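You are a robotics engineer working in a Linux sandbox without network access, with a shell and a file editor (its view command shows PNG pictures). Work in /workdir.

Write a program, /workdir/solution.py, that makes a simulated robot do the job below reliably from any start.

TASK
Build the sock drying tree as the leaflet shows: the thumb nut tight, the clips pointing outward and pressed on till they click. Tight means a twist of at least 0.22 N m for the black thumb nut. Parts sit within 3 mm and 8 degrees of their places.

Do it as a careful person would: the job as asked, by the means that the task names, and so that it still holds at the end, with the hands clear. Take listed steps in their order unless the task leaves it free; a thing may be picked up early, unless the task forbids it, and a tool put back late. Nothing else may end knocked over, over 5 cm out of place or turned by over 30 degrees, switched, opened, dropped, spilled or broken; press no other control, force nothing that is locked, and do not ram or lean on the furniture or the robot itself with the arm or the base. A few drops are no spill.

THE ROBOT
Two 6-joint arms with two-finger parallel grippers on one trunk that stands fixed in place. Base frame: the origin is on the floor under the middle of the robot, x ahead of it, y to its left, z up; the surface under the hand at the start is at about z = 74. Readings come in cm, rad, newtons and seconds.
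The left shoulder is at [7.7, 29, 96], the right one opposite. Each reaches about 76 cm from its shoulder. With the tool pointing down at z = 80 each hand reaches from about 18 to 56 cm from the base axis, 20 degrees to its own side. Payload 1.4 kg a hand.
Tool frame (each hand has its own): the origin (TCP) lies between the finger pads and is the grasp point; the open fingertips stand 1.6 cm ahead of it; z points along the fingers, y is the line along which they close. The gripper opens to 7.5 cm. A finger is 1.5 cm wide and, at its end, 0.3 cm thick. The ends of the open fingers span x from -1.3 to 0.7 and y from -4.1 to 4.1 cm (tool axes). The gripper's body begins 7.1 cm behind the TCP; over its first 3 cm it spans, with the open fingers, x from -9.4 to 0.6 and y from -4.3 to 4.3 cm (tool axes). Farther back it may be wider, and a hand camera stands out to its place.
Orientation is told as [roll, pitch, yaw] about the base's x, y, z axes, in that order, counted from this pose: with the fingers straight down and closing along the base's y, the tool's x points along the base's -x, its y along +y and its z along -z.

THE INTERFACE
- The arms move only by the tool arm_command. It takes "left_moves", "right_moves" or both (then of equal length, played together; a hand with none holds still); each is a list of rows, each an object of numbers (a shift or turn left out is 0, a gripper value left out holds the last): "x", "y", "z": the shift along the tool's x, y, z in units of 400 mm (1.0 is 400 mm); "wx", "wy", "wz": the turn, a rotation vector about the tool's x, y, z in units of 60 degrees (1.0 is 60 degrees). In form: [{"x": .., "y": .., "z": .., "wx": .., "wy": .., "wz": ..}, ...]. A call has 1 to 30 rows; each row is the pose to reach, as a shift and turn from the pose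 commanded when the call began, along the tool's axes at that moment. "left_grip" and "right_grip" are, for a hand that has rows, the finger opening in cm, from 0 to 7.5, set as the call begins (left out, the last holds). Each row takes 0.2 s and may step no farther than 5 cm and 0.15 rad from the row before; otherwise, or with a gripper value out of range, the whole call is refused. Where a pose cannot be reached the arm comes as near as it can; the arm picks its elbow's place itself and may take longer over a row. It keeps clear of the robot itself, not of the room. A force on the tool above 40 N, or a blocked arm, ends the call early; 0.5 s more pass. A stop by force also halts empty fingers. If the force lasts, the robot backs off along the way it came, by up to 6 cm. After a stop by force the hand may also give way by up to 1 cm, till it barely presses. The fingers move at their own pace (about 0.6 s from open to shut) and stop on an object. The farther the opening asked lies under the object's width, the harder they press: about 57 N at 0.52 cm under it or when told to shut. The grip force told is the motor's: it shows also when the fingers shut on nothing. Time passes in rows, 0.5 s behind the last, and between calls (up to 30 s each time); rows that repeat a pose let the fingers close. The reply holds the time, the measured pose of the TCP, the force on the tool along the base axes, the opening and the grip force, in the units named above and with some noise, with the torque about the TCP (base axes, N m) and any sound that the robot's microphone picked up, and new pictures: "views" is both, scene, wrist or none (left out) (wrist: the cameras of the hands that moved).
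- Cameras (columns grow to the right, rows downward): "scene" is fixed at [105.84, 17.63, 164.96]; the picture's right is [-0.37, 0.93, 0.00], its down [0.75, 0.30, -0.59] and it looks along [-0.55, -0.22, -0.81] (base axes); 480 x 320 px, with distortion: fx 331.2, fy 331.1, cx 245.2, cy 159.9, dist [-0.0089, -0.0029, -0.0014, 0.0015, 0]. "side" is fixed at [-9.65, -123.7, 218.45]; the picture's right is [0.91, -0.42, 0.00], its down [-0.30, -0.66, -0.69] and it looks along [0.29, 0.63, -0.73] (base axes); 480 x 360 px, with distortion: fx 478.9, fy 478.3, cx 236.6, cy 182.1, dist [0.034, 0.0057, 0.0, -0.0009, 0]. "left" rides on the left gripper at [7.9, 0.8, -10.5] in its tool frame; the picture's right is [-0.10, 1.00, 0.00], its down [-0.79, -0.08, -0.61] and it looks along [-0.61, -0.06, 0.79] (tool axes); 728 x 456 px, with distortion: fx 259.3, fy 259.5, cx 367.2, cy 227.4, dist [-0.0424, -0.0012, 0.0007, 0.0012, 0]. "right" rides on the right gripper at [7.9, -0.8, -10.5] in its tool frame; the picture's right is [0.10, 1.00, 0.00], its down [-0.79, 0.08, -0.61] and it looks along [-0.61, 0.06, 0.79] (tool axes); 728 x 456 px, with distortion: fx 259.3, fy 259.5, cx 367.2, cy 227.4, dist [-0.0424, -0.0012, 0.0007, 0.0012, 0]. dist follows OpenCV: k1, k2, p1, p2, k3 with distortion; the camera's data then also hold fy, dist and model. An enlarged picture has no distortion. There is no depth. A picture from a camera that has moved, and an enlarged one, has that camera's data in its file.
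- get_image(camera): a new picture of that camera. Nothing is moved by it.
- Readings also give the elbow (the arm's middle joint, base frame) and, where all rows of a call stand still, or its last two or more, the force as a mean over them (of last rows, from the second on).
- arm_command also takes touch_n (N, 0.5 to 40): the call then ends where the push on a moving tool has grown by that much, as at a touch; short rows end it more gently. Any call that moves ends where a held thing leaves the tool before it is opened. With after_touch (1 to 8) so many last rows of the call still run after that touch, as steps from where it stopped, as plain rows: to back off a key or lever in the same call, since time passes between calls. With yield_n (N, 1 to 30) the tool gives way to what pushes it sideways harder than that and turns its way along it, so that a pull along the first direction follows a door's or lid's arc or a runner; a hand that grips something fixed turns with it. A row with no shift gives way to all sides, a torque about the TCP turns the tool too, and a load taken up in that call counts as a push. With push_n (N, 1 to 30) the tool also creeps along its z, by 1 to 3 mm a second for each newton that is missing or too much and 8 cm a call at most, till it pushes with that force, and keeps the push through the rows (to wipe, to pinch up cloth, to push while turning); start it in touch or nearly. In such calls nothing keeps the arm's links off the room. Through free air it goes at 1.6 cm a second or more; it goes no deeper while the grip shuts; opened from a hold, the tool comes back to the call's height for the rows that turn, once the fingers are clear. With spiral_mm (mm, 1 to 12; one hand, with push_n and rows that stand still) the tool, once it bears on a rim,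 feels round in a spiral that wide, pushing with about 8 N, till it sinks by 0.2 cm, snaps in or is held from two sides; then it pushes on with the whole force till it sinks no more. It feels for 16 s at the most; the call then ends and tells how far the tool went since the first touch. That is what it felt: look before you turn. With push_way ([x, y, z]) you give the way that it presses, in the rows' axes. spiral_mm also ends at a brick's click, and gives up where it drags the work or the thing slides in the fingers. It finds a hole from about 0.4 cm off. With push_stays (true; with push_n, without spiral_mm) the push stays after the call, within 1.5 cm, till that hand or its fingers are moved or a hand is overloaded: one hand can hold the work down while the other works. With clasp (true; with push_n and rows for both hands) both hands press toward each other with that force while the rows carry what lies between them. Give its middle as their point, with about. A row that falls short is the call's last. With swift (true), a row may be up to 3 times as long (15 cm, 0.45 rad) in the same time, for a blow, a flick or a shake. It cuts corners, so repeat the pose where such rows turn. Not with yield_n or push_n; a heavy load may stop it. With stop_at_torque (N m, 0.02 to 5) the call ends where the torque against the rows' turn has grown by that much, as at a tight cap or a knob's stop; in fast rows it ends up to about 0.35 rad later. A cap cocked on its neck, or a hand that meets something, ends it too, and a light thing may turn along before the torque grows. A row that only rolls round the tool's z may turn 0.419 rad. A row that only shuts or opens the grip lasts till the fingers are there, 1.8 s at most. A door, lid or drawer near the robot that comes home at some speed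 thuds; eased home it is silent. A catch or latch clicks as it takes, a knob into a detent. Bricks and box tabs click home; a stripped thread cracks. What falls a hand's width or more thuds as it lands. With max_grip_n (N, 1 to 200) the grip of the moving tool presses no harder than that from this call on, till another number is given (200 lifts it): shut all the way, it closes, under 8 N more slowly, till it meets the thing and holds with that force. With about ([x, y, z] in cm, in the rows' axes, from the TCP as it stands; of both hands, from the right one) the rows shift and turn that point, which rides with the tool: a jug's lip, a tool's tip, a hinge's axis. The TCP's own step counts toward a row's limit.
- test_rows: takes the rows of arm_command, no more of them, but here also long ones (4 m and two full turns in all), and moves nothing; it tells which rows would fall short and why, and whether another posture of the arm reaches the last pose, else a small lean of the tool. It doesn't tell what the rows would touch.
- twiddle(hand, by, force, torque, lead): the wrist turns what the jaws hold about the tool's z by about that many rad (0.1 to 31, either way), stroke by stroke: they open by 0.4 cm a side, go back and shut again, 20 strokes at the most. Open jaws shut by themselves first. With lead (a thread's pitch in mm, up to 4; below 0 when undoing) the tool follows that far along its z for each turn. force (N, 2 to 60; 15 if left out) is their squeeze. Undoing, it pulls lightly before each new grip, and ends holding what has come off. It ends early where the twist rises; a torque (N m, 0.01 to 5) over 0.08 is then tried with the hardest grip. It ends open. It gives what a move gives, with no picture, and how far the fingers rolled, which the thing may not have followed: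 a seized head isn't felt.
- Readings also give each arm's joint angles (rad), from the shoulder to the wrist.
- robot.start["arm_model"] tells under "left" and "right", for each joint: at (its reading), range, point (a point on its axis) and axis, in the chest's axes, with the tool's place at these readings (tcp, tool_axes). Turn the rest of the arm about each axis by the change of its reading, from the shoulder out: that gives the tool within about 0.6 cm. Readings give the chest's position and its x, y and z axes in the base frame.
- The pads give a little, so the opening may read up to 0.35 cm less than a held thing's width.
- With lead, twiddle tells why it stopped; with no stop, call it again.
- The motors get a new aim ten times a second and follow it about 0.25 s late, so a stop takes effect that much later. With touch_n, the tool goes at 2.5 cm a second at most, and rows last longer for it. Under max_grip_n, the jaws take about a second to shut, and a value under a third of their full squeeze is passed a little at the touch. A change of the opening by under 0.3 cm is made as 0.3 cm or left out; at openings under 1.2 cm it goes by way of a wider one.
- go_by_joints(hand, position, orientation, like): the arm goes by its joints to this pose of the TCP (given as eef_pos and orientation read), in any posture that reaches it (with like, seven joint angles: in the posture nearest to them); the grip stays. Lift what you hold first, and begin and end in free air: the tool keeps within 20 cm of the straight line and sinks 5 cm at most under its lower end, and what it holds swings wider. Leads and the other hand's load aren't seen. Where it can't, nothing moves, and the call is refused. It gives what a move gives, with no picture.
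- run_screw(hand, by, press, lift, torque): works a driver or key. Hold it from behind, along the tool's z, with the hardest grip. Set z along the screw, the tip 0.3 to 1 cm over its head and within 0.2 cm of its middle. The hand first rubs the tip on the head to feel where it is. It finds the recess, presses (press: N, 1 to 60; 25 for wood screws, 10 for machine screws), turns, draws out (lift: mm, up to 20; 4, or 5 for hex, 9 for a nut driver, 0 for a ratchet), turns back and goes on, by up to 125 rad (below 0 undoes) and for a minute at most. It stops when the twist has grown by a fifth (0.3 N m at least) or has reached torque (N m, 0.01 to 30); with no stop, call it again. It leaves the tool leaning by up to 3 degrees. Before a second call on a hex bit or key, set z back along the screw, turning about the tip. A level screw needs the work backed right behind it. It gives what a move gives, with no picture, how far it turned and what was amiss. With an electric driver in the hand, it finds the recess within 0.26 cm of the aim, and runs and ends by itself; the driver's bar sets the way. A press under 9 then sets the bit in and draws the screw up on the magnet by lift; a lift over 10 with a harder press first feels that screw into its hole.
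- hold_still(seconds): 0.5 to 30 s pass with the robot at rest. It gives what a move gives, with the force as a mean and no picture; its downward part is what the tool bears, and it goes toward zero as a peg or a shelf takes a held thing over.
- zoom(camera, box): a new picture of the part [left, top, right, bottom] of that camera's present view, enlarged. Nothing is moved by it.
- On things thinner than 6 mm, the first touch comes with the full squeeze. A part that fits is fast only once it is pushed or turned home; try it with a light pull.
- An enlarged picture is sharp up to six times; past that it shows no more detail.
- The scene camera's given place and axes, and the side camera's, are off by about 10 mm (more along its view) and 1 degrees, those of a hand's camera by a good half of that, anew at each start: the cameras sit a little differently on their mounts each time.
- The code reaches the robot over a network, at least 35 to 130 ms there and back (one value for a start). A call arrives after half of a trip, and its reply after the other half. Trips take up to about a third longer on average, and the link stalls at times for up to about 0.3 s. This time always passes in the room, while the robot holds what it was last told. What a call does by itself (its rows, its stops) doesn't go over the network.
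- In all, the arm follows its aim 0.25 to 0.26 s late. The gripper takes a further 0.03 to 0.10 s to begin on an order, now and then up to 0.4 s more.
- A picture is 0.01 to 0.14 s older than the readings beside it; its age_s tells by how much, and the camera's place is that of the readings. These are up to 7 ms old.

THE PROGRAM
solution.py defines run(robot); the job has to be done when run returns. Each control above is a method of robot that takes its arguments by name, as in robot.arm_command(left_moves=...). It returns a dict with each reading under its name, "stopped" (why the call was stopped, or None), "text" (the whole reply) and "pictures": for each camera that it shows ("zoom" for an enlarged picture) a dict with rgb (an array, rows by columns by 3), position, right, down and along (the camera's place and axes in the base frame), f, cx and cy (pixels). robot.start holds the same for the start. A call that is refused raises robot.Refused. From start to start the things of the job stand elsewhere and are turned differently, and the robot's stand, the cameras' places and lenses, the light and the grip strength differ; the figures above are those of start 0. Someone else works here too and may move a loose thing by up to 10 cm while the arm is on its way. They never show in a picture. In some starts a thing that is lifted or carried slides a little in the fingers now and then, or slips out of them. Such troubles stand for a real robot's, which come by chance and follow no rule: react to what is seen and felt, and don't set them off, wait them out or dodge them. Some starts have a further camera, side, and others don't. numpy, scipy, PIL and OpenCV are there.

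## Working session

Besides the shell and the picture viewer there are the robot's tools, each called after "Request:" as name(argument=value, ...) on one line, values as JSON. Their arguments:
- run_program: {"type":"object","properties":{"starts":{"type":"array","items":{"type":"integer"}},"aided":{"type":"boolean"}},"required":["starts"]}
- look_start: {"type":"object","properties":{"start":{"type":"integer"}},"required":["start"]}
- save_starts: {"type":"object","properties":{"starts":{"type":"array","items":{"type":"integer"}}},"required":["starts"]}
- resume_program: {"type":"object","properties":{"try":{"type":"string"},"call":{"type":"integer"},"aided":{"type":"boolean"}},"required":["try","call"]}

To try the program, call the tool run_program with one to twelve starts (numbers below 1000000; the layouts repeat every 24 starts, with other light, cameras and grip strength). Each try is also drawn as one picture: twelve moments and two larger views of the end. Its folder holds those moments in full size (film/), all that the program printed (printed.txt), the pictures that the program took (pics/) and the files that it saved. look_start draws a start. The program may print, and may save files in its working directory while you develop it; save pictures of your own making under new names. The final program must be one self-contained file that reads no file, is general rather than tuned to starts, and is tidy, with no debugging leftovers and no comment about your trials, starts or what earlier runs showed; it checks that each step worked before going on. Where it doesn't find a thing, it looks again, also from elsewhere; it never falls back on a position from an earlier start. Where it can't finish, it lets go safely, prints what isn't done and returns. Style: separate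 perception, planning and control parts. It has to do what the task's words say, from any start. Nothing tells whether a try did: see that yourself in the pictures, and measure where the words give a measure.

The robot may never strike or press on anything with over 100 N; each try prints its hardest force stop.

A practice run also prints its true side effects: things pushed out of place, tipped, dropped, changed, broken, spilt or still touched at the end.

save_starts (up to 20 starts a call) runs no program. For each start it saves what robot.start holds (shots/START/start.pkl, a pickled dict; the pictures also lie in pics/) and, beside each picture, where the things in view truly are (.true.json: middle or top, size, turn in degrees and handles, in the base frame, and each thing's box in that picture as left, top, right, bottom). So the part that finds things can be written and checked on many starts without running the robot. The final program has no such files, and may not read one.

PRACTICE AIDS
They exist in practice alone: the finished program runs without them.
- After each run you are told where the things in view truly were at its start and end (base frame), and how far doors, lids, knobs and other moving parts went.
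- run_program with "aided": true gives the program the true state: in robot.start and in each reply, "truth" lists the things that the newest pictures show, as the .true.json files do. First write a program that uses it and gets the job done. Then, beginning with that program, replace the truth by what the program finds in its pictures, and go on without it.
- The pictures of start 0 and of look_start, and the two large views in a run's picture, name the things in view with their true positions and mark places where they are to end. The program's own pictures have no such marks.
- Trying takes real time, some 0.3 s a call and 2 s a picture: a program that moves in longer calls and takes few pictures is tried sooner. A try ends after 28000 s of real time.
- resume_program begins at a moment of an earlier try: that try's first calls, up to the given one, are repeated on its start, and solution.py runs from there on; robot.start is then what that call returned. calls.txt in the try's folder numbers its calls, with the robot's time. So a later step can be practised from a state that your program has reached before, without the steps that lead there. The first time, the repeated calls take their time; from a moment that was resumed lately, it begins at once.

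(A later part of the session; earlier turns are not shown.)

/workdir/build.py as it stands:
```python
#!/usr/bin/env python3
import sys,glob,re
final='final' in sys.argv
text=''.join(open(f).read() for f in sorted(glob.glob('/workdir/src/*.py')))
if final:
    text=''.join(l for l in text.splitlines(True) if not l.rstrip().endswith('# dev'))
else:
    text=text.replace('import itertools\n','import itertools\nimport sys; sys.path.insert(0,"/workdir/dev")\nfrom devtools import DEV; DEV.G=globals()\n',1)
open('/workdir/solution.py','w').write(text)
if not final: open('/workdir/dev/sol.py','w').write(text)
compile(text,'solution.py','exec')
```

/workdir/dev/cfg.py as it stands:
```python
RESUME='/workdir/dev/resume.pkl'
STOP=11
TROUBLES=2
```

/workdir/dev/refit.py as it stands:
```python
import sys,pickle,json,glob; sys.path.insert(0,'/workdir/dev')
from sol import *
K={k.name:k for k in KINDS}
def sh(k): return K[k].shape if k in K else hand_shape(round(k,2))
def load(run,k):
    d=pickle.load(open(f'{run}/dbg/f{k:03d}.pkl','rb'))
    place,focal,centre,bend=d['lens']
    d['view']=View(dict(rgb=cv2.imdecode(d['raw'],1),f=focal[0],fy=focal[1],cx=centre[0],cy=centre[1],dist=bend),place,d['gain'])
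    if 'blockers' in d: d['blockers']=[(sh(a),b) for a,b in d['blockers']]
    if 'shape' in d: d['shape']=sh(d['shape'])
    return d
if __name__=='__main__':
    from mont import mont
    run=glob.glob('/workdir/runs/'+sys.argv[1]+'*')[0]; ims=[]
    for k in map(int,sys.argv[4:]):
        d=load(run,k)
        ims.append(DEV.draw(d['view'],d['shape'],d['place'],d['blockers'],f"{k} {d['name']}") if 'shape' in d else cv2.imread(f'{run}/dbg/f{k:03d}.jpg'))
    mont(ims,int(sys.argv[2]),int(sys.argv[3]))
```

```bash
cd /workdir && grep -v '## thing' runs/021_start0/dbg/log.txt | grep -E '##|^[a-z]' | grep -v '^left\|^chest' | cut -c1-200; grep -E ' move ' runs/021_start0/dbg/log.txt | tail -40 | cut -c1-170
```

```text
 587 ## checkpoint 587 sim 0 real 0
 587 ## grasp thumb nut right [ 52.95 -30.47  75.21] cost 3.366 pitch 0.0 skew 0.0
 595 ## gripped 3.25 of 3.35
 597 ## mount thumb nut right [35.79 -3.06 90.49] 98.539 strain 1.551
 605 ## offset [0.18 0.04 2.34] gate 1.8 [ 0.01 -0.37 -0.02] True
 608 ## offset [-0.02 -0.12  1.14] gate 1.8 [ 0.1  -0.5  -0.18] True
 611 ## offset [-0.08 -0.14  0.56] gate 0 [ 0.07 -0.55 -0.26] True
 615 ## nut [-0.01 -0.06  0.44]
 621 ## nut [-0.07 -0.05  0.4 ]
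 627 ## nut [-0.08 -0.05  0.33]
 633 ## nut [-0.05 -0.09  0.3 ]
 639 ## nut [-0.04 -0.06  0.24]
 646 ## nut [-0.04 -0.05  0.19]
 652 ## nut [-0.01 -0.04  0.09]
 659 ## nut [-0.08 -0.04  0.14]
 666 ## nut [-0.05 -0.01 -0.01]
 673 ## nut [-0.03 -0.02 -0.03]
 676 ## reply stopped in row 17 (right hand): the torque grew by the amount asked; the commanded pose is now the measured one ['stopped in row 17 (right hand): the torque grew by the amount asked; the
 676 ## stop the right arm was stopped: stopped in row 17 (right hand): the torque grew by the amount asked; the commanded pose is now the measured one 6.039 [-0.33  0.02 -0.02] [-1.3  0.6  0. ] [0.68
 677 ## still 6.039 [-0.07  0.02 -0.01] [-0.25  0.35  1.23]
 678 ## still 6.039 [-0.12  0.01  0.  ] [-0.56  0.08  0.56]
 679 ## still 6.039 [-0.12  0.04  0.04] [-0.67  0.22  0.5 ]
 679 ## clock: 1309.4
right_eef_pos: [36.02, -4.19, 92.52]
right_orientation: [0.011, 0.026, 0.483]
right_force: [-0.4, 0.7, 0.9]
right_mean force: [-0.67, 0.22, 0.5]
right_torque: [-0.12, 0.04, 0.04]
right_grip_width: 3.2
right_finger_force: 57.0
right_joint angles: [0.682, 0.71, 0.0, 1.084, 1.37, 1.555, 0.199]
right_elbow: [20.9, -17.91, 116.0]
 680 ## opened 6.039 [ 0.02 -0.01 -0.04] [-0.32 -0.11 -0.06]
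 682 ## nut [-0.01 -0.04 -0.07]
 685 ## tight 8.021 8.039 [-0.03 -0.06  0.06] [-0.8  -1.3   0.19] 3.17
 686 ## tight 8.001 8.027 [ 0.38 -0.35  0.26] [-3.83 -3.86 -0.01] 3.17
 687 ## tight 7.981 8.008 [ 0.42 -0.42  0.26] [-4.11 -3.34 -0.02] 3.17
 688 ## tight 7.961 7.997 [ 0.15 -0.12  0.28] [-1.54 -2.2  -0.82] 3.17
 689 ## tight 7.941 7.977 [ 0.33 -0.28  0.28] [-2.43 -3.72 -0.16] 3.17
 690 ## tight 7.921 7.966 [-0.17  0.05  0.26] [-1.19 -1.12  0.04] 3.17
 691 ## tight 7.901 7.944 [ 0.28 -0.23  0.35] [-1.75 -2.44 -0.05] 3.17
 692 ## tight 7.881 7.923 [ 0.23 -0.15  0.33] [-0.99 -1.45  0.32] 3.17
 693 ## tight 7.861 7.899 [ 0.44 -0.37  0.36] [-2.62 -4.02  0.03] 3.17
 694 ## tight 7.841 7.886 [ 0.38 -0.39  0.34] [-2.56 -3.95  0.18] 3.17
 695 ## tight 7.821 7.865 [ 0.26 -0.28  0.37] [-2.96 -3.88  0.17] 3.17
 696 ## tight 7.801 7.851 [ 0.22 -0.13  0.39] [-2.07 -2.84 -0.09] 3.17
 697 ## tight 7.781 7.835 [ 0.37 -0.37  0.44] [-2.29 -4.5   0.01] 3.17
 698 ## tight 7.761 7.815 [ 0.19 -0.22  0.4 ] [-2.13 -3.21 -0.36] 3.17
 699 ## tight 7.741 7.793 [ 0.25 -0.2   0.38] [-2.55 -4.1  -0.06] 3.17
 700 ## tight 7.721 7.785 [-0.2  0.1  0.4] [-1.04 -2.01  0.17] 3.17
 701 ## tight 7.701 7.755 [ 0.25 -0.27  0.48] [-3.12 -3.83 -0.21] 3.17
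 702 ## tight 7.681 7.734 [ 0.21 -0.29  0.42] [-3.14 -2.6  -0.16] 3.17
 703 ## tight 7.661 7.72 [ 0.25 -0.25  0.47] [-2.8  -3.96 -0.01] 3.17
 704 ## tight 7.641 7.706 [ 0.19 -0.07  0.52] [-1.43 -2.74 -0.43] 3.17
 705 ## still 7.704 [ 0.19 -0.06  0.51] [-1.05 -2.56 -0.22]
 706 ## still 7.701 [ 0.19 -0.08  0.47] [-1.34 -2.72  0.12]
 707 ## still 7.698 [ 0.17 -0.15  0.44] [-1.43 -2.37 -0.2 ]
 708 ## slack 7.701 [ 0.41 -0.78  0.09] [-2.4  -1.48 -0.29]
 712 ## confirm thumb nut (np.True_, np.True_) [ 1.23 -1.24 -0.23] [-0.62 -0.3  -0.  ]
 713 ## checkpoint 713 sim 1354 real 786
 713 ## cal left [ 1.18 -0.67  0.3   1.27  0.07  0.32  0.    0.04  0.04  0.28  0.51  0.  ] mount [ 0.37 -0.41  0.29  0.07 -0.19 -0.12] bias [ -3.51   3.7  -10.37   6.65   2.81  -4.6 ]
 713 ## cal right [ 1.79 -0.49 -0.43 -1.51 -0.64 -1.55  0.    0.03  0.09  0.41  0.61  0.  ] mount [-0.1  -0.39  0.2   0.65  0.07  0.58] bias [-1.52 -0.83 -1.75 -1.71  0.93  0.7 ]
 713 ## leaflet (array([ 69.5, -14. ,  74. ]), 6)
 713 ## time real 786 cpu 6 sim 1354
 620 move r [35.91 -3.15 92.78] miss [ 0.9  3.7 -1.8  2.6 -3.6 -0.8] F [-1.1 -1.3 -0.5] T [ 0.05 -0.01 -0.08] w 5.49
 624 move r [35.92 -3.08 92.8 ] miss [-2.1  5.5 -5.3  4.3 -6.  -2.7] F [1.3 2.8 2.2] T [-0.24  0.05  0.05] w 3.17
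 626 move r [35.9  -3.1  92.45] miss [-1.6 -0.6  4.5 -5.8  4.1  0.2] F [ 0.4  0.4 -0.1] T [ 0.02 -0.01 -0.01] w 5.46
 630 move r [35.89 -3.04 92.85] miss [ -0.5   8.3 -10.9  10.   -7.6  -3.3] F [1.6 1.3 2.8] T [-0.05 -0.13  0.06] w 3.22
 632 move r [35.97 -3.06 92.83] miss [-1.   3.5 -3.1 -0.5  0.9 -0.3] F [0.6 2.5 0.8] T [-0.03  0.    0.01] w 5.54
 636 move r [35.92 -3.1  92.77] miss [-2.9  4.3 -4.3  4.8 -6.   0.3] F [2.1 1.9 4.1] T [-0.26  0.14  0.04] w 3.22
 638 move r [35.9  -3.03 92.65] miss [ 1.6  7.  -5.   1.8 -1.3  3.2] F [1.  2.1 0.6] T [-0.04  0.03 -0.05] w 5.51
 642 move r [35.87 -3.07 92.61] miss [-3.8  2.4 -0.9  2.7 -1.   3.1] F [1.5 2.2 2.3] T [-0.11  0.05  0.05] w 3.15
 645 move r [35.86 -3.06 92.58] miss [ 1.6 -1.2  3.8 -4.8 -0.7  3.1] F [2.2 2.1 0.7] T [ 0.03  0.07 -0.02] w 5.46
 649 move r [35.9  -3.1  92.64] miss [-3.8  7.4 -7.2  6.7 -4.  -7.9] F [0.5 0.6 2.3] T [ 0.04 -0.3  -0.01] w 3.2
 651 move r [35.92 -3.01 92.44] miss [ 0.   4.  -4.1  0.2  2.1  2.3] F [ 0.   0.2 -0.1] T [-0.01  0.01 -0.06] w 5.51
 655 move r [35.85 -3.04 92.59] miss [-2.3  2.9 -3.2  4.4 -3.6 -1.1] F [5.4 3.4 3.1] T [-0.51  0.6   0.03] w 3.25
 658 move r [35.98 -3.16 92.47] miss [-3.3  1.6  2.9 -4.4  1.  -1. ] F [2.4 3.9 0.7] T [-0.03  0.03  0.  ] w 5.54
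 662 move r [35.87 -3.06 92.6 ] miss [-1.5  1.6 -0.2  1.5 -6.2  4.2] F [3.6 4.7 4.4] T [-0.55  0.34  0.03] w 3.2
 665 move r [35.93 -2.97 92.48] miss [ 0.4  5.9 -4.4 -1.3  2.   1.5] F [ 1.7  2.2 -0.1] T [ 0.02  0.05 -0.04] w 5.51
 669 move r [35.94 -3.13 92.44] miss [-6.9  3.6 -1.8  2.5 -0.2  2.8] F [4.4 1.5 4.9] T [-0.41  0.36  0.06] w 3.17
 672 move r [35.92 -2.98 92.4 ] miss [  1.6   9.3 -11.8   6.3  -1.1   7.7] F [0.8 0.6 0.1] T [ 0.01  0.06 -0.01] w 5.46
 681 move r [35.86 -3.12 92.31] miss [ 1.7  3.2  3.7 -1.1 -4.9 -8.1] F [1.9 1.  0.3] T [0. 0. 0.] w 5.51
 685 move r [35.86 -3.13 92.36] miss [ -0.1  -1.3   4.3   0.5  -1.5 -18.1] F [-0.8  -1.3   0.19] T [-0.03 -0.06  0.06] w 3.17
 686 move r [35.87 -3.13 92.35] miss [ -0.2  -0.7   4.    2.2  -1.3 -26.3] F [-3.83 -3.86 -0.01] T [ 0.38 -0.35  0.26] w 3.17
 687 move r [35.87 -3.07 92.35] miss [  1.4   2.6  -1.1   5.5  -2.8 -25.6] F [-4.11 -3.34 -0.02] T [ 0.42 -0.42  0.26] w 3.17
 688 move r [35.82 -3.05 92.36] miss [  1.7  -1.4   4.2   2.2  -0.3 -34.4] F [-1.54 -2.2  -0.82] T [ 0.15 -0.12  0.28] w 3.17
 689 move r [35.82 -3.06 92.36] miss [  2.1   0.1   2.3   4.2  -1.7 -33.9] F [-2.43 -3.72 -0.16] T [ 0.33 -0.28  0.28] w 3.17
 690 move r [35.86 -3.08 92.36] miss [  0.9  -4.2   8.8  -1.   -1.3 -44. ] F [-1.19 -1.12  0.04] T [-0.17  0.05  0.26] w 3.17
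 691 move r [35.85 -3.08 92.36] miss [  0.8  -3.3   7.1   0.6  -0.6 -42.1] F [-1.75 -2.44 -0.05] T [ 0.28 -0.23  0.35] w 3.17
 692 move r [35.81 -3.02 92.36] miss [  3.2  -2.7   6.5   0.3  -1.9 -39.7] F [-0.99 -1.45  0.32] T [ 0.23 -0.15  0.33] w 3.17
 693 move r [35.86 -3.08 92.36] miss [  0.6  -0.6   3.3   3.2  -0.  -37.4] F [-2.62 -4.02  0.03] T [ 0.44 -0.37  0.36] w 3.17
 694 move r [35.85 -3.09 92.37] miss [  1.5  -2.3   5.8   2.3  -1.6 -44.4] F [-2.56 -3.95  0.18] T [ 0.38 -0.39  0.34] w 3.17
 695 move r [35.85 -3.09 92.36] miss [  1.2  -2.2   5.6   2.2  -0.9 -43.7] F [-2.96 -3.88  0.17] T [ 0.26 -0.28  0.37] w 3.17
 696 move r [35.85 -3.09 92.36] miss [  1.   -3.3   7.4   1.4  -0.4 -49.9] F [-2.07 -2.84 -0.09] T [ 0.22 -0.13  0.39] w 3.17
 697 move r [35.85 -3.08 92.36] miss [  1.9  -3.6   8.1   1.   -1.9 -53. ] F [-2.29 -4.5   0.01] T [ 0.37 -0.37  0.44] w 3.17
 698 move r [35.86 -3.09 92.36] miss [  1.4  -4.    8.7   0.6  -1.2 -53.4] F [-2.13 -3.21 -0.36] T [ 0.19 -0.22  0.4 ] w 3.17
 699 move r [35.85 -3.08 92.36] miss [  2.3  -3.4   7.9   0.9  -2.4 -50.5] F [-2.55 -4.1  -0.06] T [ 0.25 -0.2   0.38] w 3.17
 700 move r [35.84 -3.08 92.35] miss [  2.   -5.8  11.7  -0.8  -0.2 -62.9] F [-1.04 -2.01  0.17] T [-0.2  0.1  0.4] w 3.17
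 701 move r [35.85 -3.08 92.36] miss [  2.3  -1.4   5.    3.6  -1.7 -52.5] F [-3.12 -3.83 -0.21] T [ 0.25 -0.27  0.48] w 3.17
 702 move r [35.89 -2.99 92.35] miss [  2.9   0.6   1.8   2.6  -1.3 -50.8] F [-3.14 -2.6  -0.16] T [ 0.21 -0.29  0.42] w 3.17
 703 move r [35.88 -2.99 92.35] miss [  2.9   1.2   1.    4.7  -0.5 -56.9] F [-2.8  -3.96 -0.01] T [ 0.25 -0.25  0.47] w 3.17
 704 move r [35.89 -2.98 92.35] miss [  3.6  -3.    7.6  -1.5  -1.9 -62.1] F [-1.43 -2.74 -0.43] T [ 0.19 -0.07  0.52] w 3.17
 708 move r [35.88 -2.94 92.36] miss [ 0.9  1.4 -2.5  2.1  0.2 -2.1] F [-2.4  -1.48 -0.29] T [ 0.41 -0.78  0.09] w 3.17
 710 move r [35.82 -2.98 95.65] miss [-0.  -0.8 10.3 -5.   0.7 -8.1] F [ 0.4 -1.1 -0.9] T [ 0.03 -0.01 -0.02] w 5.46
```

```bash
cd /workdir && cp runs/021_start0/dbg/ck0713.pkl dev/resume.pkl && sed -i 's/STOP=11/STOP=13/' dev/cfg.py && ./build.py
```

```text
(no output)
```

Request:
resume_program(try="021_start0", call=713)

```text
start 0: the program crashed; ended at 1485 s after 99 calls; force stops 0; side effects: tree peg1 is still touched; picture: runs/022_start0/film.png
truly, at the start (base frame, cm): drying tree stand middle [45.0, -7.0, 83.1], turned -90.0 degrees; drip collar middle [51.2, -53.8, 75.5], turned -176.0 degrees; yellow hub middle [39.9, 33.2, 76.1], turned -117.0 degrees; green arm middle [30.8, -4.1, 74.7], turned 66.0 degrees; green arm middle [41.1, 4.9, 74.7], turned 12.0 degrees; green arm middle [52.6, 18.7, 74.7], turned -106.0 degrees; green arm middle [67.5, 37.4, 74.7], turned -11.0 degrees; green arm middle [30.8, 13.9, 74.7], turned -54.0 degrees; green arm middle [63.2, 15.4, 74.7], turned 98.0 degrees; blue clamp collar middle [59.6, 29.8, 75.2], turned 164.0 degrees; orange sock clip middle [34.7, -23.9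, 74.6], turned -8.0 degrees; orange sock clip middle [54.8, 8.5, 74.6], turned 67.0 degrees; orange sock clip middle [49.5, -24.5, 74.6], turned 10.0 degrees; orange sock clip middle [56.0, -18.6, 74.6], turned -17.0 degrees; orange sock clip middle [62.3, -43.8, 74.6], turned -9.0 degrees; orange sock clip middle [63.1, -15.4, 74.6], turned 75.0 degrees
truly, at the end (base frame, cm): drying tree stand middle [35.8, -3.5, 83.1], turned -98.0 degrees; drip collar middle [35.9, -3.5, 77.3], turned -83.0 degrees; yellow hub middle [35.8, -3.4, 88.1], turned -160.0 degrees; green arm middle [41.5, -1.2, 87.3], turned 22.0 degrees; green arm middle [34.7, -9.5, 87.3], turned -100.0 degrees; green arm middle [31.2, 0.6, 87.3], turned 139.0 degrees; green arm middle [40.5, -7.4, 87.3], turned -40.0 degrees; green arm middle [36.9, 2.6, 87.3], turned 80.0 degrees; blue clamp collar middle [35.7, -3.4, 89.2], turned 110.0 degrees; orange sock clip middle [35.3, -33.6, 74.6], turned -21.0 degrees; orange sock clip middle [23.9, -7.0, 90.7], turned -161.0 degrees; orange sock clip middle [26.3, 4.8, 87.7], turned 139.0 degrees; orange sock clip middle [50.2, -40.0, 74.6], turned -21.0 degrees; orange sock clip middle [62.3, -43.8, 74.6], turned -9.0 degrees; orange sock clip middle [59.6, -22.0, 74.6], turned -1.0 degrees; black thumb nut middle [35.8, -3.5, 91.6], turned 129.0 degrees
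Trying again: the clip doesn't show in the left hand.
Traceback (most recent call last):
  File "solution.py", line 2002, in build
    step()
    ~~~~^^
  File "solution.py", line 1877, in advance
    return self.mount(pick.hand)
           ~~~~~~~~~~^^^^^^^^^^^
  File "solution.py", line 1917, in mount
    {NUT: self.screw_on, CLIP: self.press_on}.get(kind, self.slide_on)(hand, seat)
    ~~~~~~~~~~~~~~~~~~~~~~~~~~~~~~~~~~~~~~~~~~~~~~~~~~~~~~~~~~~~~~~~~~^^^^^^^^^^^^
  File "solution.py", line 1963, in press_on
    self.align_sight(hand, seat, 0)
    ~~~~~~~~~~~~~~~~^^^^^^^^^^^^^^^
  File "solution.py", line 1901, in align_sight
    self.check_load(hand)
    ~~~~~~~~~~~~~~~^^^^^^
  File "solution.py", line 1792, in check_load
    raise Trouble(f"the {hand.held.kind.name} doesn't show in the {hand.name} hand")
<run_path>.Trouble: the clip doesn't show in the left hand

During handling of the above exception, another exception occurred:

Traceback (most recent call last):
  File "solution.py", line 2018, in run
    job.build()  # dev
    ~~~~~~~~~^^
  File "solution.py", line 2007, in build
    self.recover()
    ~~~~~~~~~~~~^^
  File "solution.py", line 1988, in recover
    self.put_down(hand)
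    ~~~~~~~~~~~~~^^^^^^
  File "solution.py", line 1818, in put_down
    raise Trouble(f"there is no room to lay the {kind.name} down")
<run_path>.Trouble: there is no room to lay the clip down
```

```bash
cd /workdir && grep -v '## thing' runs/022_start0/dbg/log.txt | cut -c1-190
```

```text
 713 ## checkpoint 713 sim 0 real 706
 713 ## grasp clip right [ 49.87 -23.59  74.59] cost 0.871 pitch 5.0 skew 0.0
 714 move r [ 49.01 -23.72  79.7 ] miss [-1.2 -9.7  4.9 -4.3  2.  -0.3] F [-1.  -0.6  0.4] T [-0.01  0.04  0.02] w 2.96
 715 glance 327 ['clip', 'clip', 'clip', 'clip']
 716 fit 328 clip OK seen 28.3 out 0.97 det 0.98 col 0.97 at [ 47.81 -23.99  73.95] yaw 11.3 tilt 0.0 d [ 0.04  0.08 -0.47] [-0.01  0.02 -0.  ]
 717 move r [ 48.76 -23.74  76.74] miss [ 0.5 -3.3  4.7 -0.6  2.  -0. ] F [-0.5  0.1  0. ] T [ 0.    0.05 -0.01] w 2.96
 718 ease r [ 49.01 -23.81  76.01] miss [-1.6 -2.4 -0.6 -3.3  2.2 -1.2] F [-0.3  0.6  0.1] T [ 0.   -0.02  0.01] w 2.96
 718 settle [-1.7   0.13 -0.99] [-0.17  0.36  0.01]
 719 ease r [ 48.74 -23.82  75.82] miss [ 0.6  4.6 -4.1  7.1 -2.1 -1. ] F [-0.3  0.4  0.4] T [ 0.   -0.02  0.01] w 2.96
 719 settle [1.08 0.35 0.93] [ 0.19 -0.38 -0.08]
 720 ## gripped 1.2 of 1.25
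 721 move r [ 48.76 -23.81  78.78] miss [ 0.9 13.  -2.4 -2.8 -0.1 -0.1] F [-0.3  0.7 -0.8] T [ 0.01 -0.02  0.01] w 1.2
 722 fit 329 held clip OK seen 15.8 out 1.00 det 0.99 col 0.73 at [ 47.85 -24.    76.95] yaw 11.3 tilt 0.3 d [ 0.34  0.07 -0.21] [ 0.21 -0.26 -0.16]
 722 ## mount clip right [27.53  3.21 87.18] 143.072 strain 0.413
 723 move r [26.84  3.86 92.68] miss [-2.  -4.  -3.3 -3.2  4.7  3.8] F [ 1.1 -0.1 -0.3] T [0.03 0.02 0.01] w 1.2
 724 fit 330 arm OK seen 31.0 out 0.97 det 0.95 col 0.98 at [34.31 -1.59 86.81] yaw 140.8 tilt 1.0 d [-0.19  3.13  0.97] [ 0.25  0.77 -2.31]
 725 fit 331 held clip OK seen 15.9 out 1.00 det 0.97 col 1.00 at [27.57  3.18 90.72] yaw 142.6 tilt 0.9 d [-0.11  0.16 -0.37] [ 0.02  0.37 -0.17]
 726 move r [27.07  4.26 91.58] miss [ 0.3 -6.3  0.1 -2.7 -0.4  2.5] F [-0.9 -1.8 -0.4] T [-0.01  0.    0.03] w 1.2
 727 move r [26.99  4.11 90.87] miss [ 0.1 -2.6  6.5 -3.5  0.2 -1.5] F [-0.6 -2.  -0.5] T [-0.01 -0.01  0.01] w 1.2
 728 ease r [27.05  4.1  90.55] miss [-1.9  3.3 -2.1  4.3  1.7 -2.5] F [-0.8 -0.4 -0.2] T [ 0.01 -0.02  0.04] w 1.2
 728 settle [-0.16  0.59  0.7 ] [ 0.18 -0.2  -0.05]
 729 fit 332 arm OK seen 13.4 out 0.98 det 0.98 col 0.98 at [34.36 -1.83 86.79] yaw 140.3 tilt 0.9 d [ 0.77 -0.17  0.35] [ 0.09  0.05 -0.23]
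 730 fit 333 held clip OK seen 15.9 out 1.00 det 0.99 col 1.00 at [27.71  3.52 88.66] yaw 140.6 tilt 0.7 d [-0.15  0.07 -0.25] [ 0.07  0.31 -0.18]
 730 ## offset [0.01 0.11 1.32] gate 0.942 [-0.14 -0.21  0.23] True
 731 ease r [27.08  4.23 89.67] miss [ 0.9 -2.8 -4.1  3.5 -0.6  6.7] F [ 1.3 -0.4 -1. ] T [-0.03  0.    0.01] w 1.2
 732 fit 334 arm OK seen 10.8 out 1.00 det 1.00 col 1.00 at [34.35 -1.84 86.71] yaw 140.3 tilt 0.6 d [ 0.32 -0.22 -0.48] [-0.54 -0.13 -0.06]
 733 fit 335 held clip OK seen 15.9 out 1.00 det 0.98 col 1.00 at [27.81  3.67 87.84] yaw 140.0 tilt 1.0 d [-0.17  0.08 -0.27] [ 0.06  0.35 -0.19]
 733 ## offset [ 0.03 -0.05  0.58] gate 0.942 [ 0.83 -0.19 -0.27] True
 734 move r [27.    4.22 89.12] miss [ 1.4 -4.5  7.  -5.   1.7 -1.4] F [-1.5 -2.1  4.6] T [0.03 0.02 0.02] w 1.2
 735 fit 336 arm OK seen 10.2 out 1.00 det 1.00 col 1.00 at [34.31 -1.78 86.75] yaw 140.3 tilt 0.6 d [-0.26  0.39 -0.  ] [ 0.27 -0.12 -0.03]
 736 fit 337 held clip OK seen 14.2 out 0.99 det 0.98 col 1.00 at [27.74  3.64 87.27] yaw 140.5 tilt 0.4 d [ 0.18 -0.05 -0.23] [ 0.02  0.32 -0.21]
 736 ## offset [0.01 0.   0.  ] gate 0 [-0.12 -0.08  0.16] True
 737 move r [26.92  4.3  89.08] miss [ 1.8  5.3 -6.6  7.7  3.8 -2.8] F [0.1 0.1 6.9] T [ 0.05 -0.04  0.01] w 1.2
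 738 fit 338 arm OK seen 10.3 out 1.00 det 1.00 col 0.98 at [34.34 -1.77 86.77] yaw 140.2 tilt 0.8 d [0.14 0.34 0.2 ] [ 0.13  0.17 -0.06]
 739 fit 339 held clip OK seen 13.9 out 1.00 det 0.97 col 1.00 at [27.67  3.71 87.2 ] yaw 140.5 tilt 0.5 d [-0.04  0.09 -0.12] [ 0.04  0.21 -0.17]
 739 ## offset [ 0.14  0.03 -0.1 ] gate 0 [-0.16 -0.23  0.32] True
 740 move r [27.04  4.21 89.02] miss [ 0.7  4.4 -1.4  2.9  0.  -0.7] F [-0.3 -0.1  9.8] T [ 0.01 -0.07 -0.01] w 1.2
 741 fit 340 arm OK seen 10.0 out 0.96 det 0.96 col 0.87 at [34.32 -1.81 86.75] yaw 140.3 tilt 0.8 d [-0.07 -0.17 -0.  ] [-0.03  0.04  0.1 ]
 742 fit 341 held clip OK seen 14.1 out 1.00 det 0.98 col 1.00 at [27.78  3.6  87.16] yaw 140.3 tilt 0.6 d [-0.02 -0.01 -0.19] [ 0.01  0.21 -0.18]
 742 ## offset [-0.02  0.02 -0.15] gate 0 [-0.15 -0.17 -0.05] True
 743 move r [26.98  4.23 88.95] miss [ 2.3  4.4  2.1 -1.8 -0.7  2.4] F [-0.3  0.3 13.8] T [-0.05 -0.1   0.04] w 1.2
 744 fit 342 arm OK seen 10.1 out 0.96 det 0.96 col 0.87 at [34.32 -1.81 86.75] yaw 140.3 tilt 0.8 d [-0.06 -0.04 -0.06] [-0.09  0.02 -0.04]
 745 fit 343 held clip OK seen 13.7 out 1.00 det 0.98 col 1.00 at [27.72  3.64 87.12] yaw 140.3 tilt 0.6 d [-0.06 -0.1  -0.14] [ 0.03  0.2  -0.19]
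 745 ## offset [ 0.04  0.04 -0.18] gate 0 [-0.11 -0.2   0.07] True
 746 ## reply None ['heard: snap']
 746 move r [26.95  4.23 88.83] miss [ 1.9  7.   1.9 -0.8  2.   0.7] F [-0.7 -0.6 16. ] T [-0.01 -0.21  0.04] w 1.2
 747 fit 344 arm OK seen 11.3 out 0.93 det 0.96 col 0.79 at [34.31 -1.82 86.74] yaw 140.4 tilt 0.6 d [-0.06 -0.15 -0.13] [-0.18 -0.09  0.11]
 748 fit 345 held clip OK seen 12.3 out 1.00 det 0.98 col 1.00 at [27.69  3.64 86.99] yaw 140.3 tilt 0.6 d [ 0.01 -0.01 -0.13] [-0.03  0.12 -0.19]
 748 ## offset [ 0.07  0.03 -0.28] gate 0 [-0.19 -0.02 -0.07] True
 749 move r [26.97  4.23 88.79] miss [ 1.   7.7  1.  -1.3  2.1 -0.6] F [-0.5  0.4 20.9] T [ 0.01 -0.26 -0.03] w 1.2
 750 fit 346 arm OK seen 11.2 out 0.93 det 0.92 col 0.75 at [34.32 -1.8  86.74] yaw 140.3 tilt 0.6 d [ 0.01  0.05 -0.14] [-0.2  -0.07 -0.06]
 751 fit 347 held clip OK seen 12.2 out 0.98 det 0.98 col 1.00 at [27.72  3.63 86.96] yaw 140.4 tilt 0.4 d [-0.04  0.01 -0.05] [-0.02 -0.08 -0.22]
 751 ## offset [ 0.04  0.04 -0.28] gate 0 [-0.04 -0.12  0.07] True
 752 move r [26.86  4.12 88.59] miss [ 2.6  8.7  6.2 -1.   1.6  1.3] F [-1.  -1.3 24.4] T [ 0.12 -0.25 -0.01] w 1.2
 753 fit 348 arm BAD seen 11.4 out 0.95 det 0.91 col 0.58 at [34.29 -1.84 86.73] yaw 141.5 tilt 0.6 d [-0.34 -0.37 -0.17] [-0.21 -0.04  1.16]
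 754 fit 349 held clip OK seen 12.5 out 0.98 det 0.99 col 1.00 at [27.59  3.46 86.74] yaw 140.3 tilt 1.0 d [-0.04 -0.04  0.01] [-0.12 -0.25 -0.24]
 754 ## offset [ 0.02  0.26 -0.5 ] gate 0 [-0.74  0.01  0.03] False
 755 move r [26.85  3.99 88.18] miss [ 2.8 17.7  9.5 -2.9 -1.5  2.8] F [-1.5 -1.  27. ] T [ 0.15 -0.17  0.01] w 1.2
 756 fit 350 arm BAD seen 12.0 out 0.78 det 0.75 col 0.35 at [34.33 -1.82 86.73] yaw 141.9 tilt 0.7 d [ 0.04 -0.14 -0.19] [-0.42 -0.12  1.58]
 757 fit 351 held clip OK seen 11.7 out 1.00 det 0.99 col 1.00 at [27.55  3.4  86.39] yaw 140.3 tilt 1.5 d [-0.03 -0.01  0.05] [-0.15 -0.4  -0.25]
 757 ## offset [ 0.02  0.32 -0.85] gate 0 [-1.25  0.14 -0.01] False
 758 move r [27.06  4.32 89.08] miss [ 2.2  3.9 -6.   3.4 -2.2  3.5] F [0.6 1.  1.3] T [0.3  0.01 0.01] w 1.2
 760 move r [27.07  4.33 92.37] miss [ 0.7  4.5  2.6 -4.3 -1.4  0.5] F [-0.2 -0.3 -0.2] T [-0.01 -0.01  0.02] w 2.08
 761 fit 352 arm OK seen 23.3 out 0.93 det 0.93 col 0.94 at [34.38 -1.71 86.78] yaw 140.4 tilt 0.7 d [0.6  0.93 0.34] [ 0.53 -0.1   0.11]
 762 fit 353 clip OK seen 26.4 out 0.98 det 0.98 col 0.96 at [27.76  3.67 87.24] yaw 140.4 tilt 0.2 d [-0.34  0.13 -0.38] [-0.2  -0.69  0.05]
 762 ## confirm clip (np.True_, np.True_) [-0.32  0.12 -0.33] [-0.21 -0.69  0.05]
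 762 ## checkpoint 762 sim 1413 real 813
 762 ## grasp clip left [53.82 39.65 74.6 ] cost 1.235 pitch 5.0 skew 0.0
 764 move r [ 24.08 -42.62 100.12] miss [ 1.5 -4.6 -0.5 -0.3 -2.1  7.3] F [ 0.  -0.2  1. ] T [0.02 0.01 0.  ] w 2.08
 765 move l [53.08 39.56 79.69] miss [  2.6  -0.  -12.    2.    6.1  -3.9] F [-5.9  0.  -0.1] T [0.   0.03 0.  ] w 3.02
 766 glance 354 ['thumb nut']
 767 fit 355 clip OK seen 28.2 out 0.95 det 0.96 col 0.97 at [51.71 38.36 73.88] yaw 20.0 tilt 0.4 d [-1.4  -5.62 -1.2 ] [-0.27  0.27 -0.16]
 768 move l [53.04 38.97 79.77] miss [ -1.5   2.  -19.4  11.7   1.9  -1.5] F [ 0.2 -0.2  0.7] T [-0.01  0.01 -0.01] w 3.02
 769 move l [53.03 39.11 76.93] miss [  1.7   2.8 -16.2   6.6   2.5   0.1] F [ 0.1 -0.1  0.3] T [-0.02  0.02  0.02] w 3.02
 770 ease l [52.96 39.11 75.83] miss [  0.8  11.9 -20.7   8.5   2.2   4. ] F [ 0.5 -0.1 -0.5] T [ 0.04 -0.02  0.01] w 3.02
 770 settle [-1.61 -1.08  0.9 ] [-0.11 -0.06  0.19]
 771 ease l [52.92 39.04 75.79] miss [-0.4  5.9 -7.  -1.5  2.6  1.1] F [-0.3  0.   0.8] T [0.05 0.   0.  ] w 3.02
 771 settle [-1.18 -0.42  1.29] [-0.16  0.08  0.09]
 772 ## gripped 1.22 of 1.25
 773 move l [53.03 38.97 79.25] miss [-0.8  4.4 -3.  -4.6  0.4  0.2] F [ 1.1  0.5 -0.2] T [ 0.   -0.02 -0.01] w 1.2
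 774 fit 356 held clip OK seen 17.1 out 0.99 det 0.93 col 0.93 at [51.88 38.59 77.39] yaw 19.8 tilt 0.4 d [-0.48  0.14 -0.69] [ 0.28  0.22 -0.22]
 774 ## mount clip left [26.38 -7.22 87.23] -156.231 strain 0.621
 776 move l [24.9  -7.31 92.53] miss [ -2.9 -17.2  26.2  -6.5   0.   -7.1] F [-1.4  2.3 -0.1] T [ 0.   -0.03  0.02] w 1.2
 777 fit 357 arm OK seen 24.5 out 0.98 det 0.97 col 0.98 at [34.   -3.49 86.91] yaw -158.7 tilt 0.2 d [-1.74  3.03  0.76] [-0.07  0.18 -2.5 ]
 778 fit 358 held clip OK seen 17.2 out 1.00 det 0.93 col 1.00 at [26.13 -6.99 90.6 ] yaw -156.5 tilt 0.4 d [ 0.3  -0.01 -0.86] [ 0.05 -0.03 -0.35]
 779 move l [24.82 -6.71 90.89] miss [ 1.7 -4.1 23.3 -7.2 -4.9  2.1] F [ 0.5 -2.5 -0.1] T [-0.01 -0.03  0.06] w 1.2
 780 move l [24.83 -6.82 90.69] miss [-1.5 -3.9 15.3 -0.4  0.7 -1.8] F [-0.8  2.3 -0.4] T [-0.01  0.01 -0.07] w 1.2
 781 ease l [24.86 -6.84 90.63] miss [ -1.1 -13.5  20.9  -5.8   0.4  -0.6] F [0.5 0.  0. ] T [-0.02 -0.01  0.02] w 1.2
 781 settle [ 1.89 -3.41 -0.08] [-0.13 -0.04  0.01]
 782 ease l [24.91 -6.85 90.48] miss [ 0.9 -8.2 18.3 -4.6 -1.8  3.3] F [-1.4  0.   0.4] T [0.01 0.02 0.01] w 1.2
 782 settle [ 1.39 -3.31  1.42] [-0.26 -0.22  0.13]
 783 fit 359 arm OK seen 10.8 out 0.99 det 0.91 col 0.97 at [34.11 -3.51 86.91] yaw -158.8 tilt 0.8 d [-0.19  2.22  0.24] [-0.29  0.04  0.19]
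 784 fit 360 held clip OK seen 17.2 out 1.00 det 0.97 col 1.00 at [26.1  -6.52 88.58] yaw -159.5 tilt 0.4 d [ 0.44 -0.06 -0.79] [ 0.11 -0.06 -0.51]
 784 ## offset [ 0.01 -0.2   1.23] gate 0.942 [ 0.76 -0.01 -0.56] True
 785 ease l [25.02 -6.87 89.99] miss [ -0.4 -10.3  -4.4  12.9   4.8  -7.9] F [-1.1  0.3  3.2] T [0.03 0.01 0.01] w 1.2
 786 fit 361 arm OK seen 8.4 out 1.00 det 0.99 col 0.98 at [34.18 -3.58 86.94] yaw -158.7 tilt 1.0 d [0.51 1.01 0.28] [0.06 0.   0.25]
 787 fit 362 held clip OK seen 17.2 out 1.00 det 0.99 col 1.00 at [26.16 -6.46 88.11] yaw -158.6 tilt 1.1 d [ 0.5  -0.06 -0.73] [ 0.14 -0.11 -0.53]
 787 ## offset [-0.04 -0.25  0.74] gate 0.942 [ 0.22 -0.47  0.15] True
 788 move l [24.98 -6.87 89.86] miss [ -0.9 -13.5  -3.3  16.1   2.5  -4.7] F [-0.4 -1.1 10.6] T [ 0.05 -0.03  0.01] w 1.2
 789 fit 363 arm OK seen 8.5 out 0.97 det 0.83 col 0.95 at [34.13 -3.59 86.92] yaw -158.6 tilt 1.0 d [-0.21  0.52 -0.13] [0.04 0.   0.15]
 790 fit 364 held clip OK seen 17.1 out 1.00 det 1.00 col 1.00 at [26.18 -6.47 88.  ] yaw -158.6 tilt 1.0 d [ 0.49 -0.13 -0.69] [ 0.12 -0.1  -0.53]
 790 ## offset [-0.06 -0.23  0.64] gate 0 [ 0.2  -0.28  0.01] True
 791 move l [24.85 -6.92 89.81] miss [ -4.2 -16.1   2.2  10.9   2.1  -4.3] F [-0.2 -1.3 13.6] T [ 0.05 -0.11  0.01] w 1.2
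 792 fit 365 arm OK seen 8.5 out 1.00 det 1.00 col 0.97 at [34.14 -3.6  86.91] yaw -158.7 tilt 1.0 d [-0.04  0.2  -0.19] [ 0.1  -0.09 -0.01]
 793 fit 366 held clip OK seen 17.2 out 1.00 det 1.00 col 1.00 at [26.1  -6.49 87.92] yaw -158.7 tilt 1.1 d [ 0.82  0.21 -0.83] [ 0.16 -0.09 -0.5 ]
 793 ## offset [-0.02 -0.25  0.57] gate 0 [ 0.02 -0.14  0.05] True
 794 move l [24.86 -6.93 89.7 ] miss [ -1.4 -14.2   2.6   8.7  -1.7  -7.8] F [-0.7  1.1 16.2] T [ 0.04 -0.11 -0.03] w 1.2
 795 fit 367 arm OK seen 8.2 out 1.00 det 1.00 col 0.97 at [34.13 -3.57 86.9 ] yaw -158.7 tilt 1.1 d [-0.14  0.44 -0.27] [ 0.06 -0.18 -0.07]
 796 fit 368 held clip OK seen 17.2 out 1.00 det 1.00 col 1.00 at [26.04 -6.51 87.86] yaw -158.4 tilt 1.1 d [ 0.48 -0.06 -0.68] [ 0.21 -0.18 -0.54]
 796 ## offset [ 0.09 -0.21  0.55] gate 0 [ 0.06 -0.02  0.29] True
 797 move l [24.88 -6.91 89.59] miss [-0.1 -9.8 -2.3 12.7 -5.1 -5.1] F [-2.7  1.4 19.9] T [ 0.06 -0.15 -0.01] w 1.22
 798 fit 369 arm OK seen 8.5 out 0.95 det 0.82 col 0.93 at [34.09 -3.54 86.88] yaw -158.7 tilt 1.2 d [-0.42  0.66 -0.4 ] [ 0.04 -0.24  0.02]
 799 fit 370 held clip OK seen 17.0 out 1.00 det 0.93 col 1.00 at [26.07 -6.48 87.76] yaw -158.0 tilt 2.1 d [ 0.46  0.02 -0.31] [ 0.74 -1.66 -0.01]
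 799 ## offset [ 0.03 -0.2   0.5 ] gate 0 [ 0.59 -1.12  0.72] True
 800 move l [24.83 -6.74 89.34] miss [-7.7 -8.6  5.  10.5 12.9 -3.6] F [-2.7  1.1 24.4] T [ 0.04 -0.28  0.01] w 1.22
 801 fit 371 arm OK seen 9.7 out 0.85 det 0.79 col 0.85 at [34.07 -3.46 86.87] yaw -159.4 tilt 1.8 d [-0.42  1.18 -0.34] [-0.37 -0.32 -0.68]
 802 fit 372 held clip OK seen 17.0 out 1.00 det 0.95 col 1.00 at [26.01 -6.33 87.54] yaw -158.9 tilt 2.8 d [0.32 0.18 0.04] [ 1.16 -2.82  0.14]
 802 ## offset [ 0.03 -0.22  0.32] gate 0 [ 1.73 -1.51  0.53] True
 803 move l [24.81 -6.66 89.27] miss [ -8.7 -10.2   8.    4.   13.6   1. ] F [-3.1 -1.  25.5] T [ 0.06 -0.27 -0.01] w 1.22
 804 fit 373 arm OK seen 10.0 out 0.82 det 0.76 col 0.83 at [34.02 -3.42 86.85] yaw -159.4 tilt 2.2 d [-0.67  1.04 -0.5 ] [-0.19 -0.31  0.03]
 805 fit 374 held clip OK seen 17.1 out 0.99 det 0.98 col 1.00 at [25.97 -6.3  87.48] yaw -159.8 tilt 3.6 d [0.25 0.14 0.42] [ 1.53 -4.25  0.35]
 805 ## offset [ 0.03 -0.2   0.3 ] gate 0 [ 1.26 -1.88 -0.39] True
 806 move l [24.71 -6.59 87.97] miss [ -9.4  16.5  15.2 -11.7  10.6  -3.2] F [-1.1  0.1 27.7] T [-0.13 -0.28  0.06] w 1.22
 807 fit 375 arm BAD seen 12.1 out 0.54 det 0.44 col 0.46 at [34.03 -3.43 86.87] yaw -160.4 tilt 2.5 d [-0.19  0.57 -0.22] [-0.17 -0.1  -1.04]
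 808 fit 376 held clip BAD seen 14.8 out 0.14 det 0.20 col 0.28 at [25.57 -6.25 86.18] yaw -164.0 tilt 2.6 d [-1.98 -0.54  0.82] [-0.59 -1.07 -3.92]
 808 fit 377 held swung clip OK seen 11.8 out 0.99 det 0.90 col 1.00 at [25.86 -6.15 87.22] yaw -159.9 tilt 27.0 d [ 0.9   0.43 11.27] [  9.96 -28.21   0.28]
 808 ## offset [ 0.09 -0.38  0.05] gate 0 [ 10.1  -24.    -0.07] False
 809 move l [25.23 -6.34 87.98] miss [-9.2  1.2  5.5  1.2 28.5  1.3] F [-2.3 -0.2 33.8] T [ 0.04 -0.26 -0.02] w 1.22
 810 fit 378 arm BAD seen 0.0 out 0.00 det 0.00 col 0.00 at [34.05 -3.49 86.89] yaw -159.4 tilt 2.3 d [0. 0. 0.] [0. 0. 0.]
 811 fit 379 held clip BAD seen 0.0 out 0.00 det 0.00 col 0.00 at [26.02 -6.08 86.78] yaw -160.1 tilt 2.6 d [0. 0. 0.] [0. 0. 0.]
 811 fit 380 held swung clip BAD seen 0.0 out 0.00 det 0.00 col 0.00 at [25.82 -6.16 86.23] yaw -160.2 tilt 22.6 d [-2.05 -0.81 -5.57] [-8.51 23.51 -0.29]
 811 ## TROUBLE the clip doesn't show in the left hand ['build', 'advance', 'mount', 'press_on', 'align_sight', 'check_load']
 812 move l [25.03 -6.17 91.61] miss [ 0.9  3.2 10.   0.2 -9.2  1.6] F [ 0.2 -0.4 -1.5] T [-0.01  0.03 -0.01] w 1.22
```

```bash
cd /workdir && python3 dev/refit.py 022_start0 3 600 336 344 348 350 353 361 371 375 376; grep -hE 'ease l' runs/019_start0/dbg/log.txt | cut -c1-100 | awk 'NR%3==0' | head -20
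```

```text
 420 ease l [35.16 -8.44 88.83] miss [ 0.   6.5 -1.4 -2.3  3.5 -1.9] F [ 1.3 -1.7  0.9] w 1.09
 443 ease l [30.9 -5.2 90.2] miss [ 1.4  3.3 -1.7  1.3  2.5  1.5] F [-0.9  0.7 -0.2] w 1.09
 450 ease l [30.85 -5.29 88.58] miss [-0.1 -4.6  3.  -1.   3.6  4.2] F [0.1 0.  2.6] w 1.09
 471 ease l [47.93 30.75 76.05] miss [ 0.6 -1.3 -5.7  8.4  7.2  3.7] F [0.4 0.7 0.3] w 1.09
 492 ease l [31.15  0.3  89.52] miss [-1.  -3.9 -3.3  2.8  2.4 -1.3] F [ 1.  -0.7  0.4] w 1.09
 511 ease l [62.76 16.98 76.3 ] miss [ 1.1 -2.8 -7.7  5.9 -3.9  0.3] F [-2.   0.2 -0.7] w 3.8
 531 ease l [54.34 21.14 76.11] miss [ 1.4  1.6 -7.   6.8  0.1  0.6] F [-3.9  0.2  0.3] w 2.99
 546 ease l [36.49  2.51 88.8 ] miss [-0.8 -1.2 -0.1 -3.9  3.6 -3.6] F [-0.2 -0.1  1.7] w 1.09
 568 ease l [35.58 -2.9  95.21] miss [-1.3 -0.9 -2.8  1.   1.5  0.8] F [ 1.4 -1.6 -0.2] w 2.81
 578 ease l [35.68 -2.89 91.86] miss [ 0.1 -1.4 -3.6  1.4 -1.2 -2.6] F [ 0.3 -0.2  0.3] w 2.81
```

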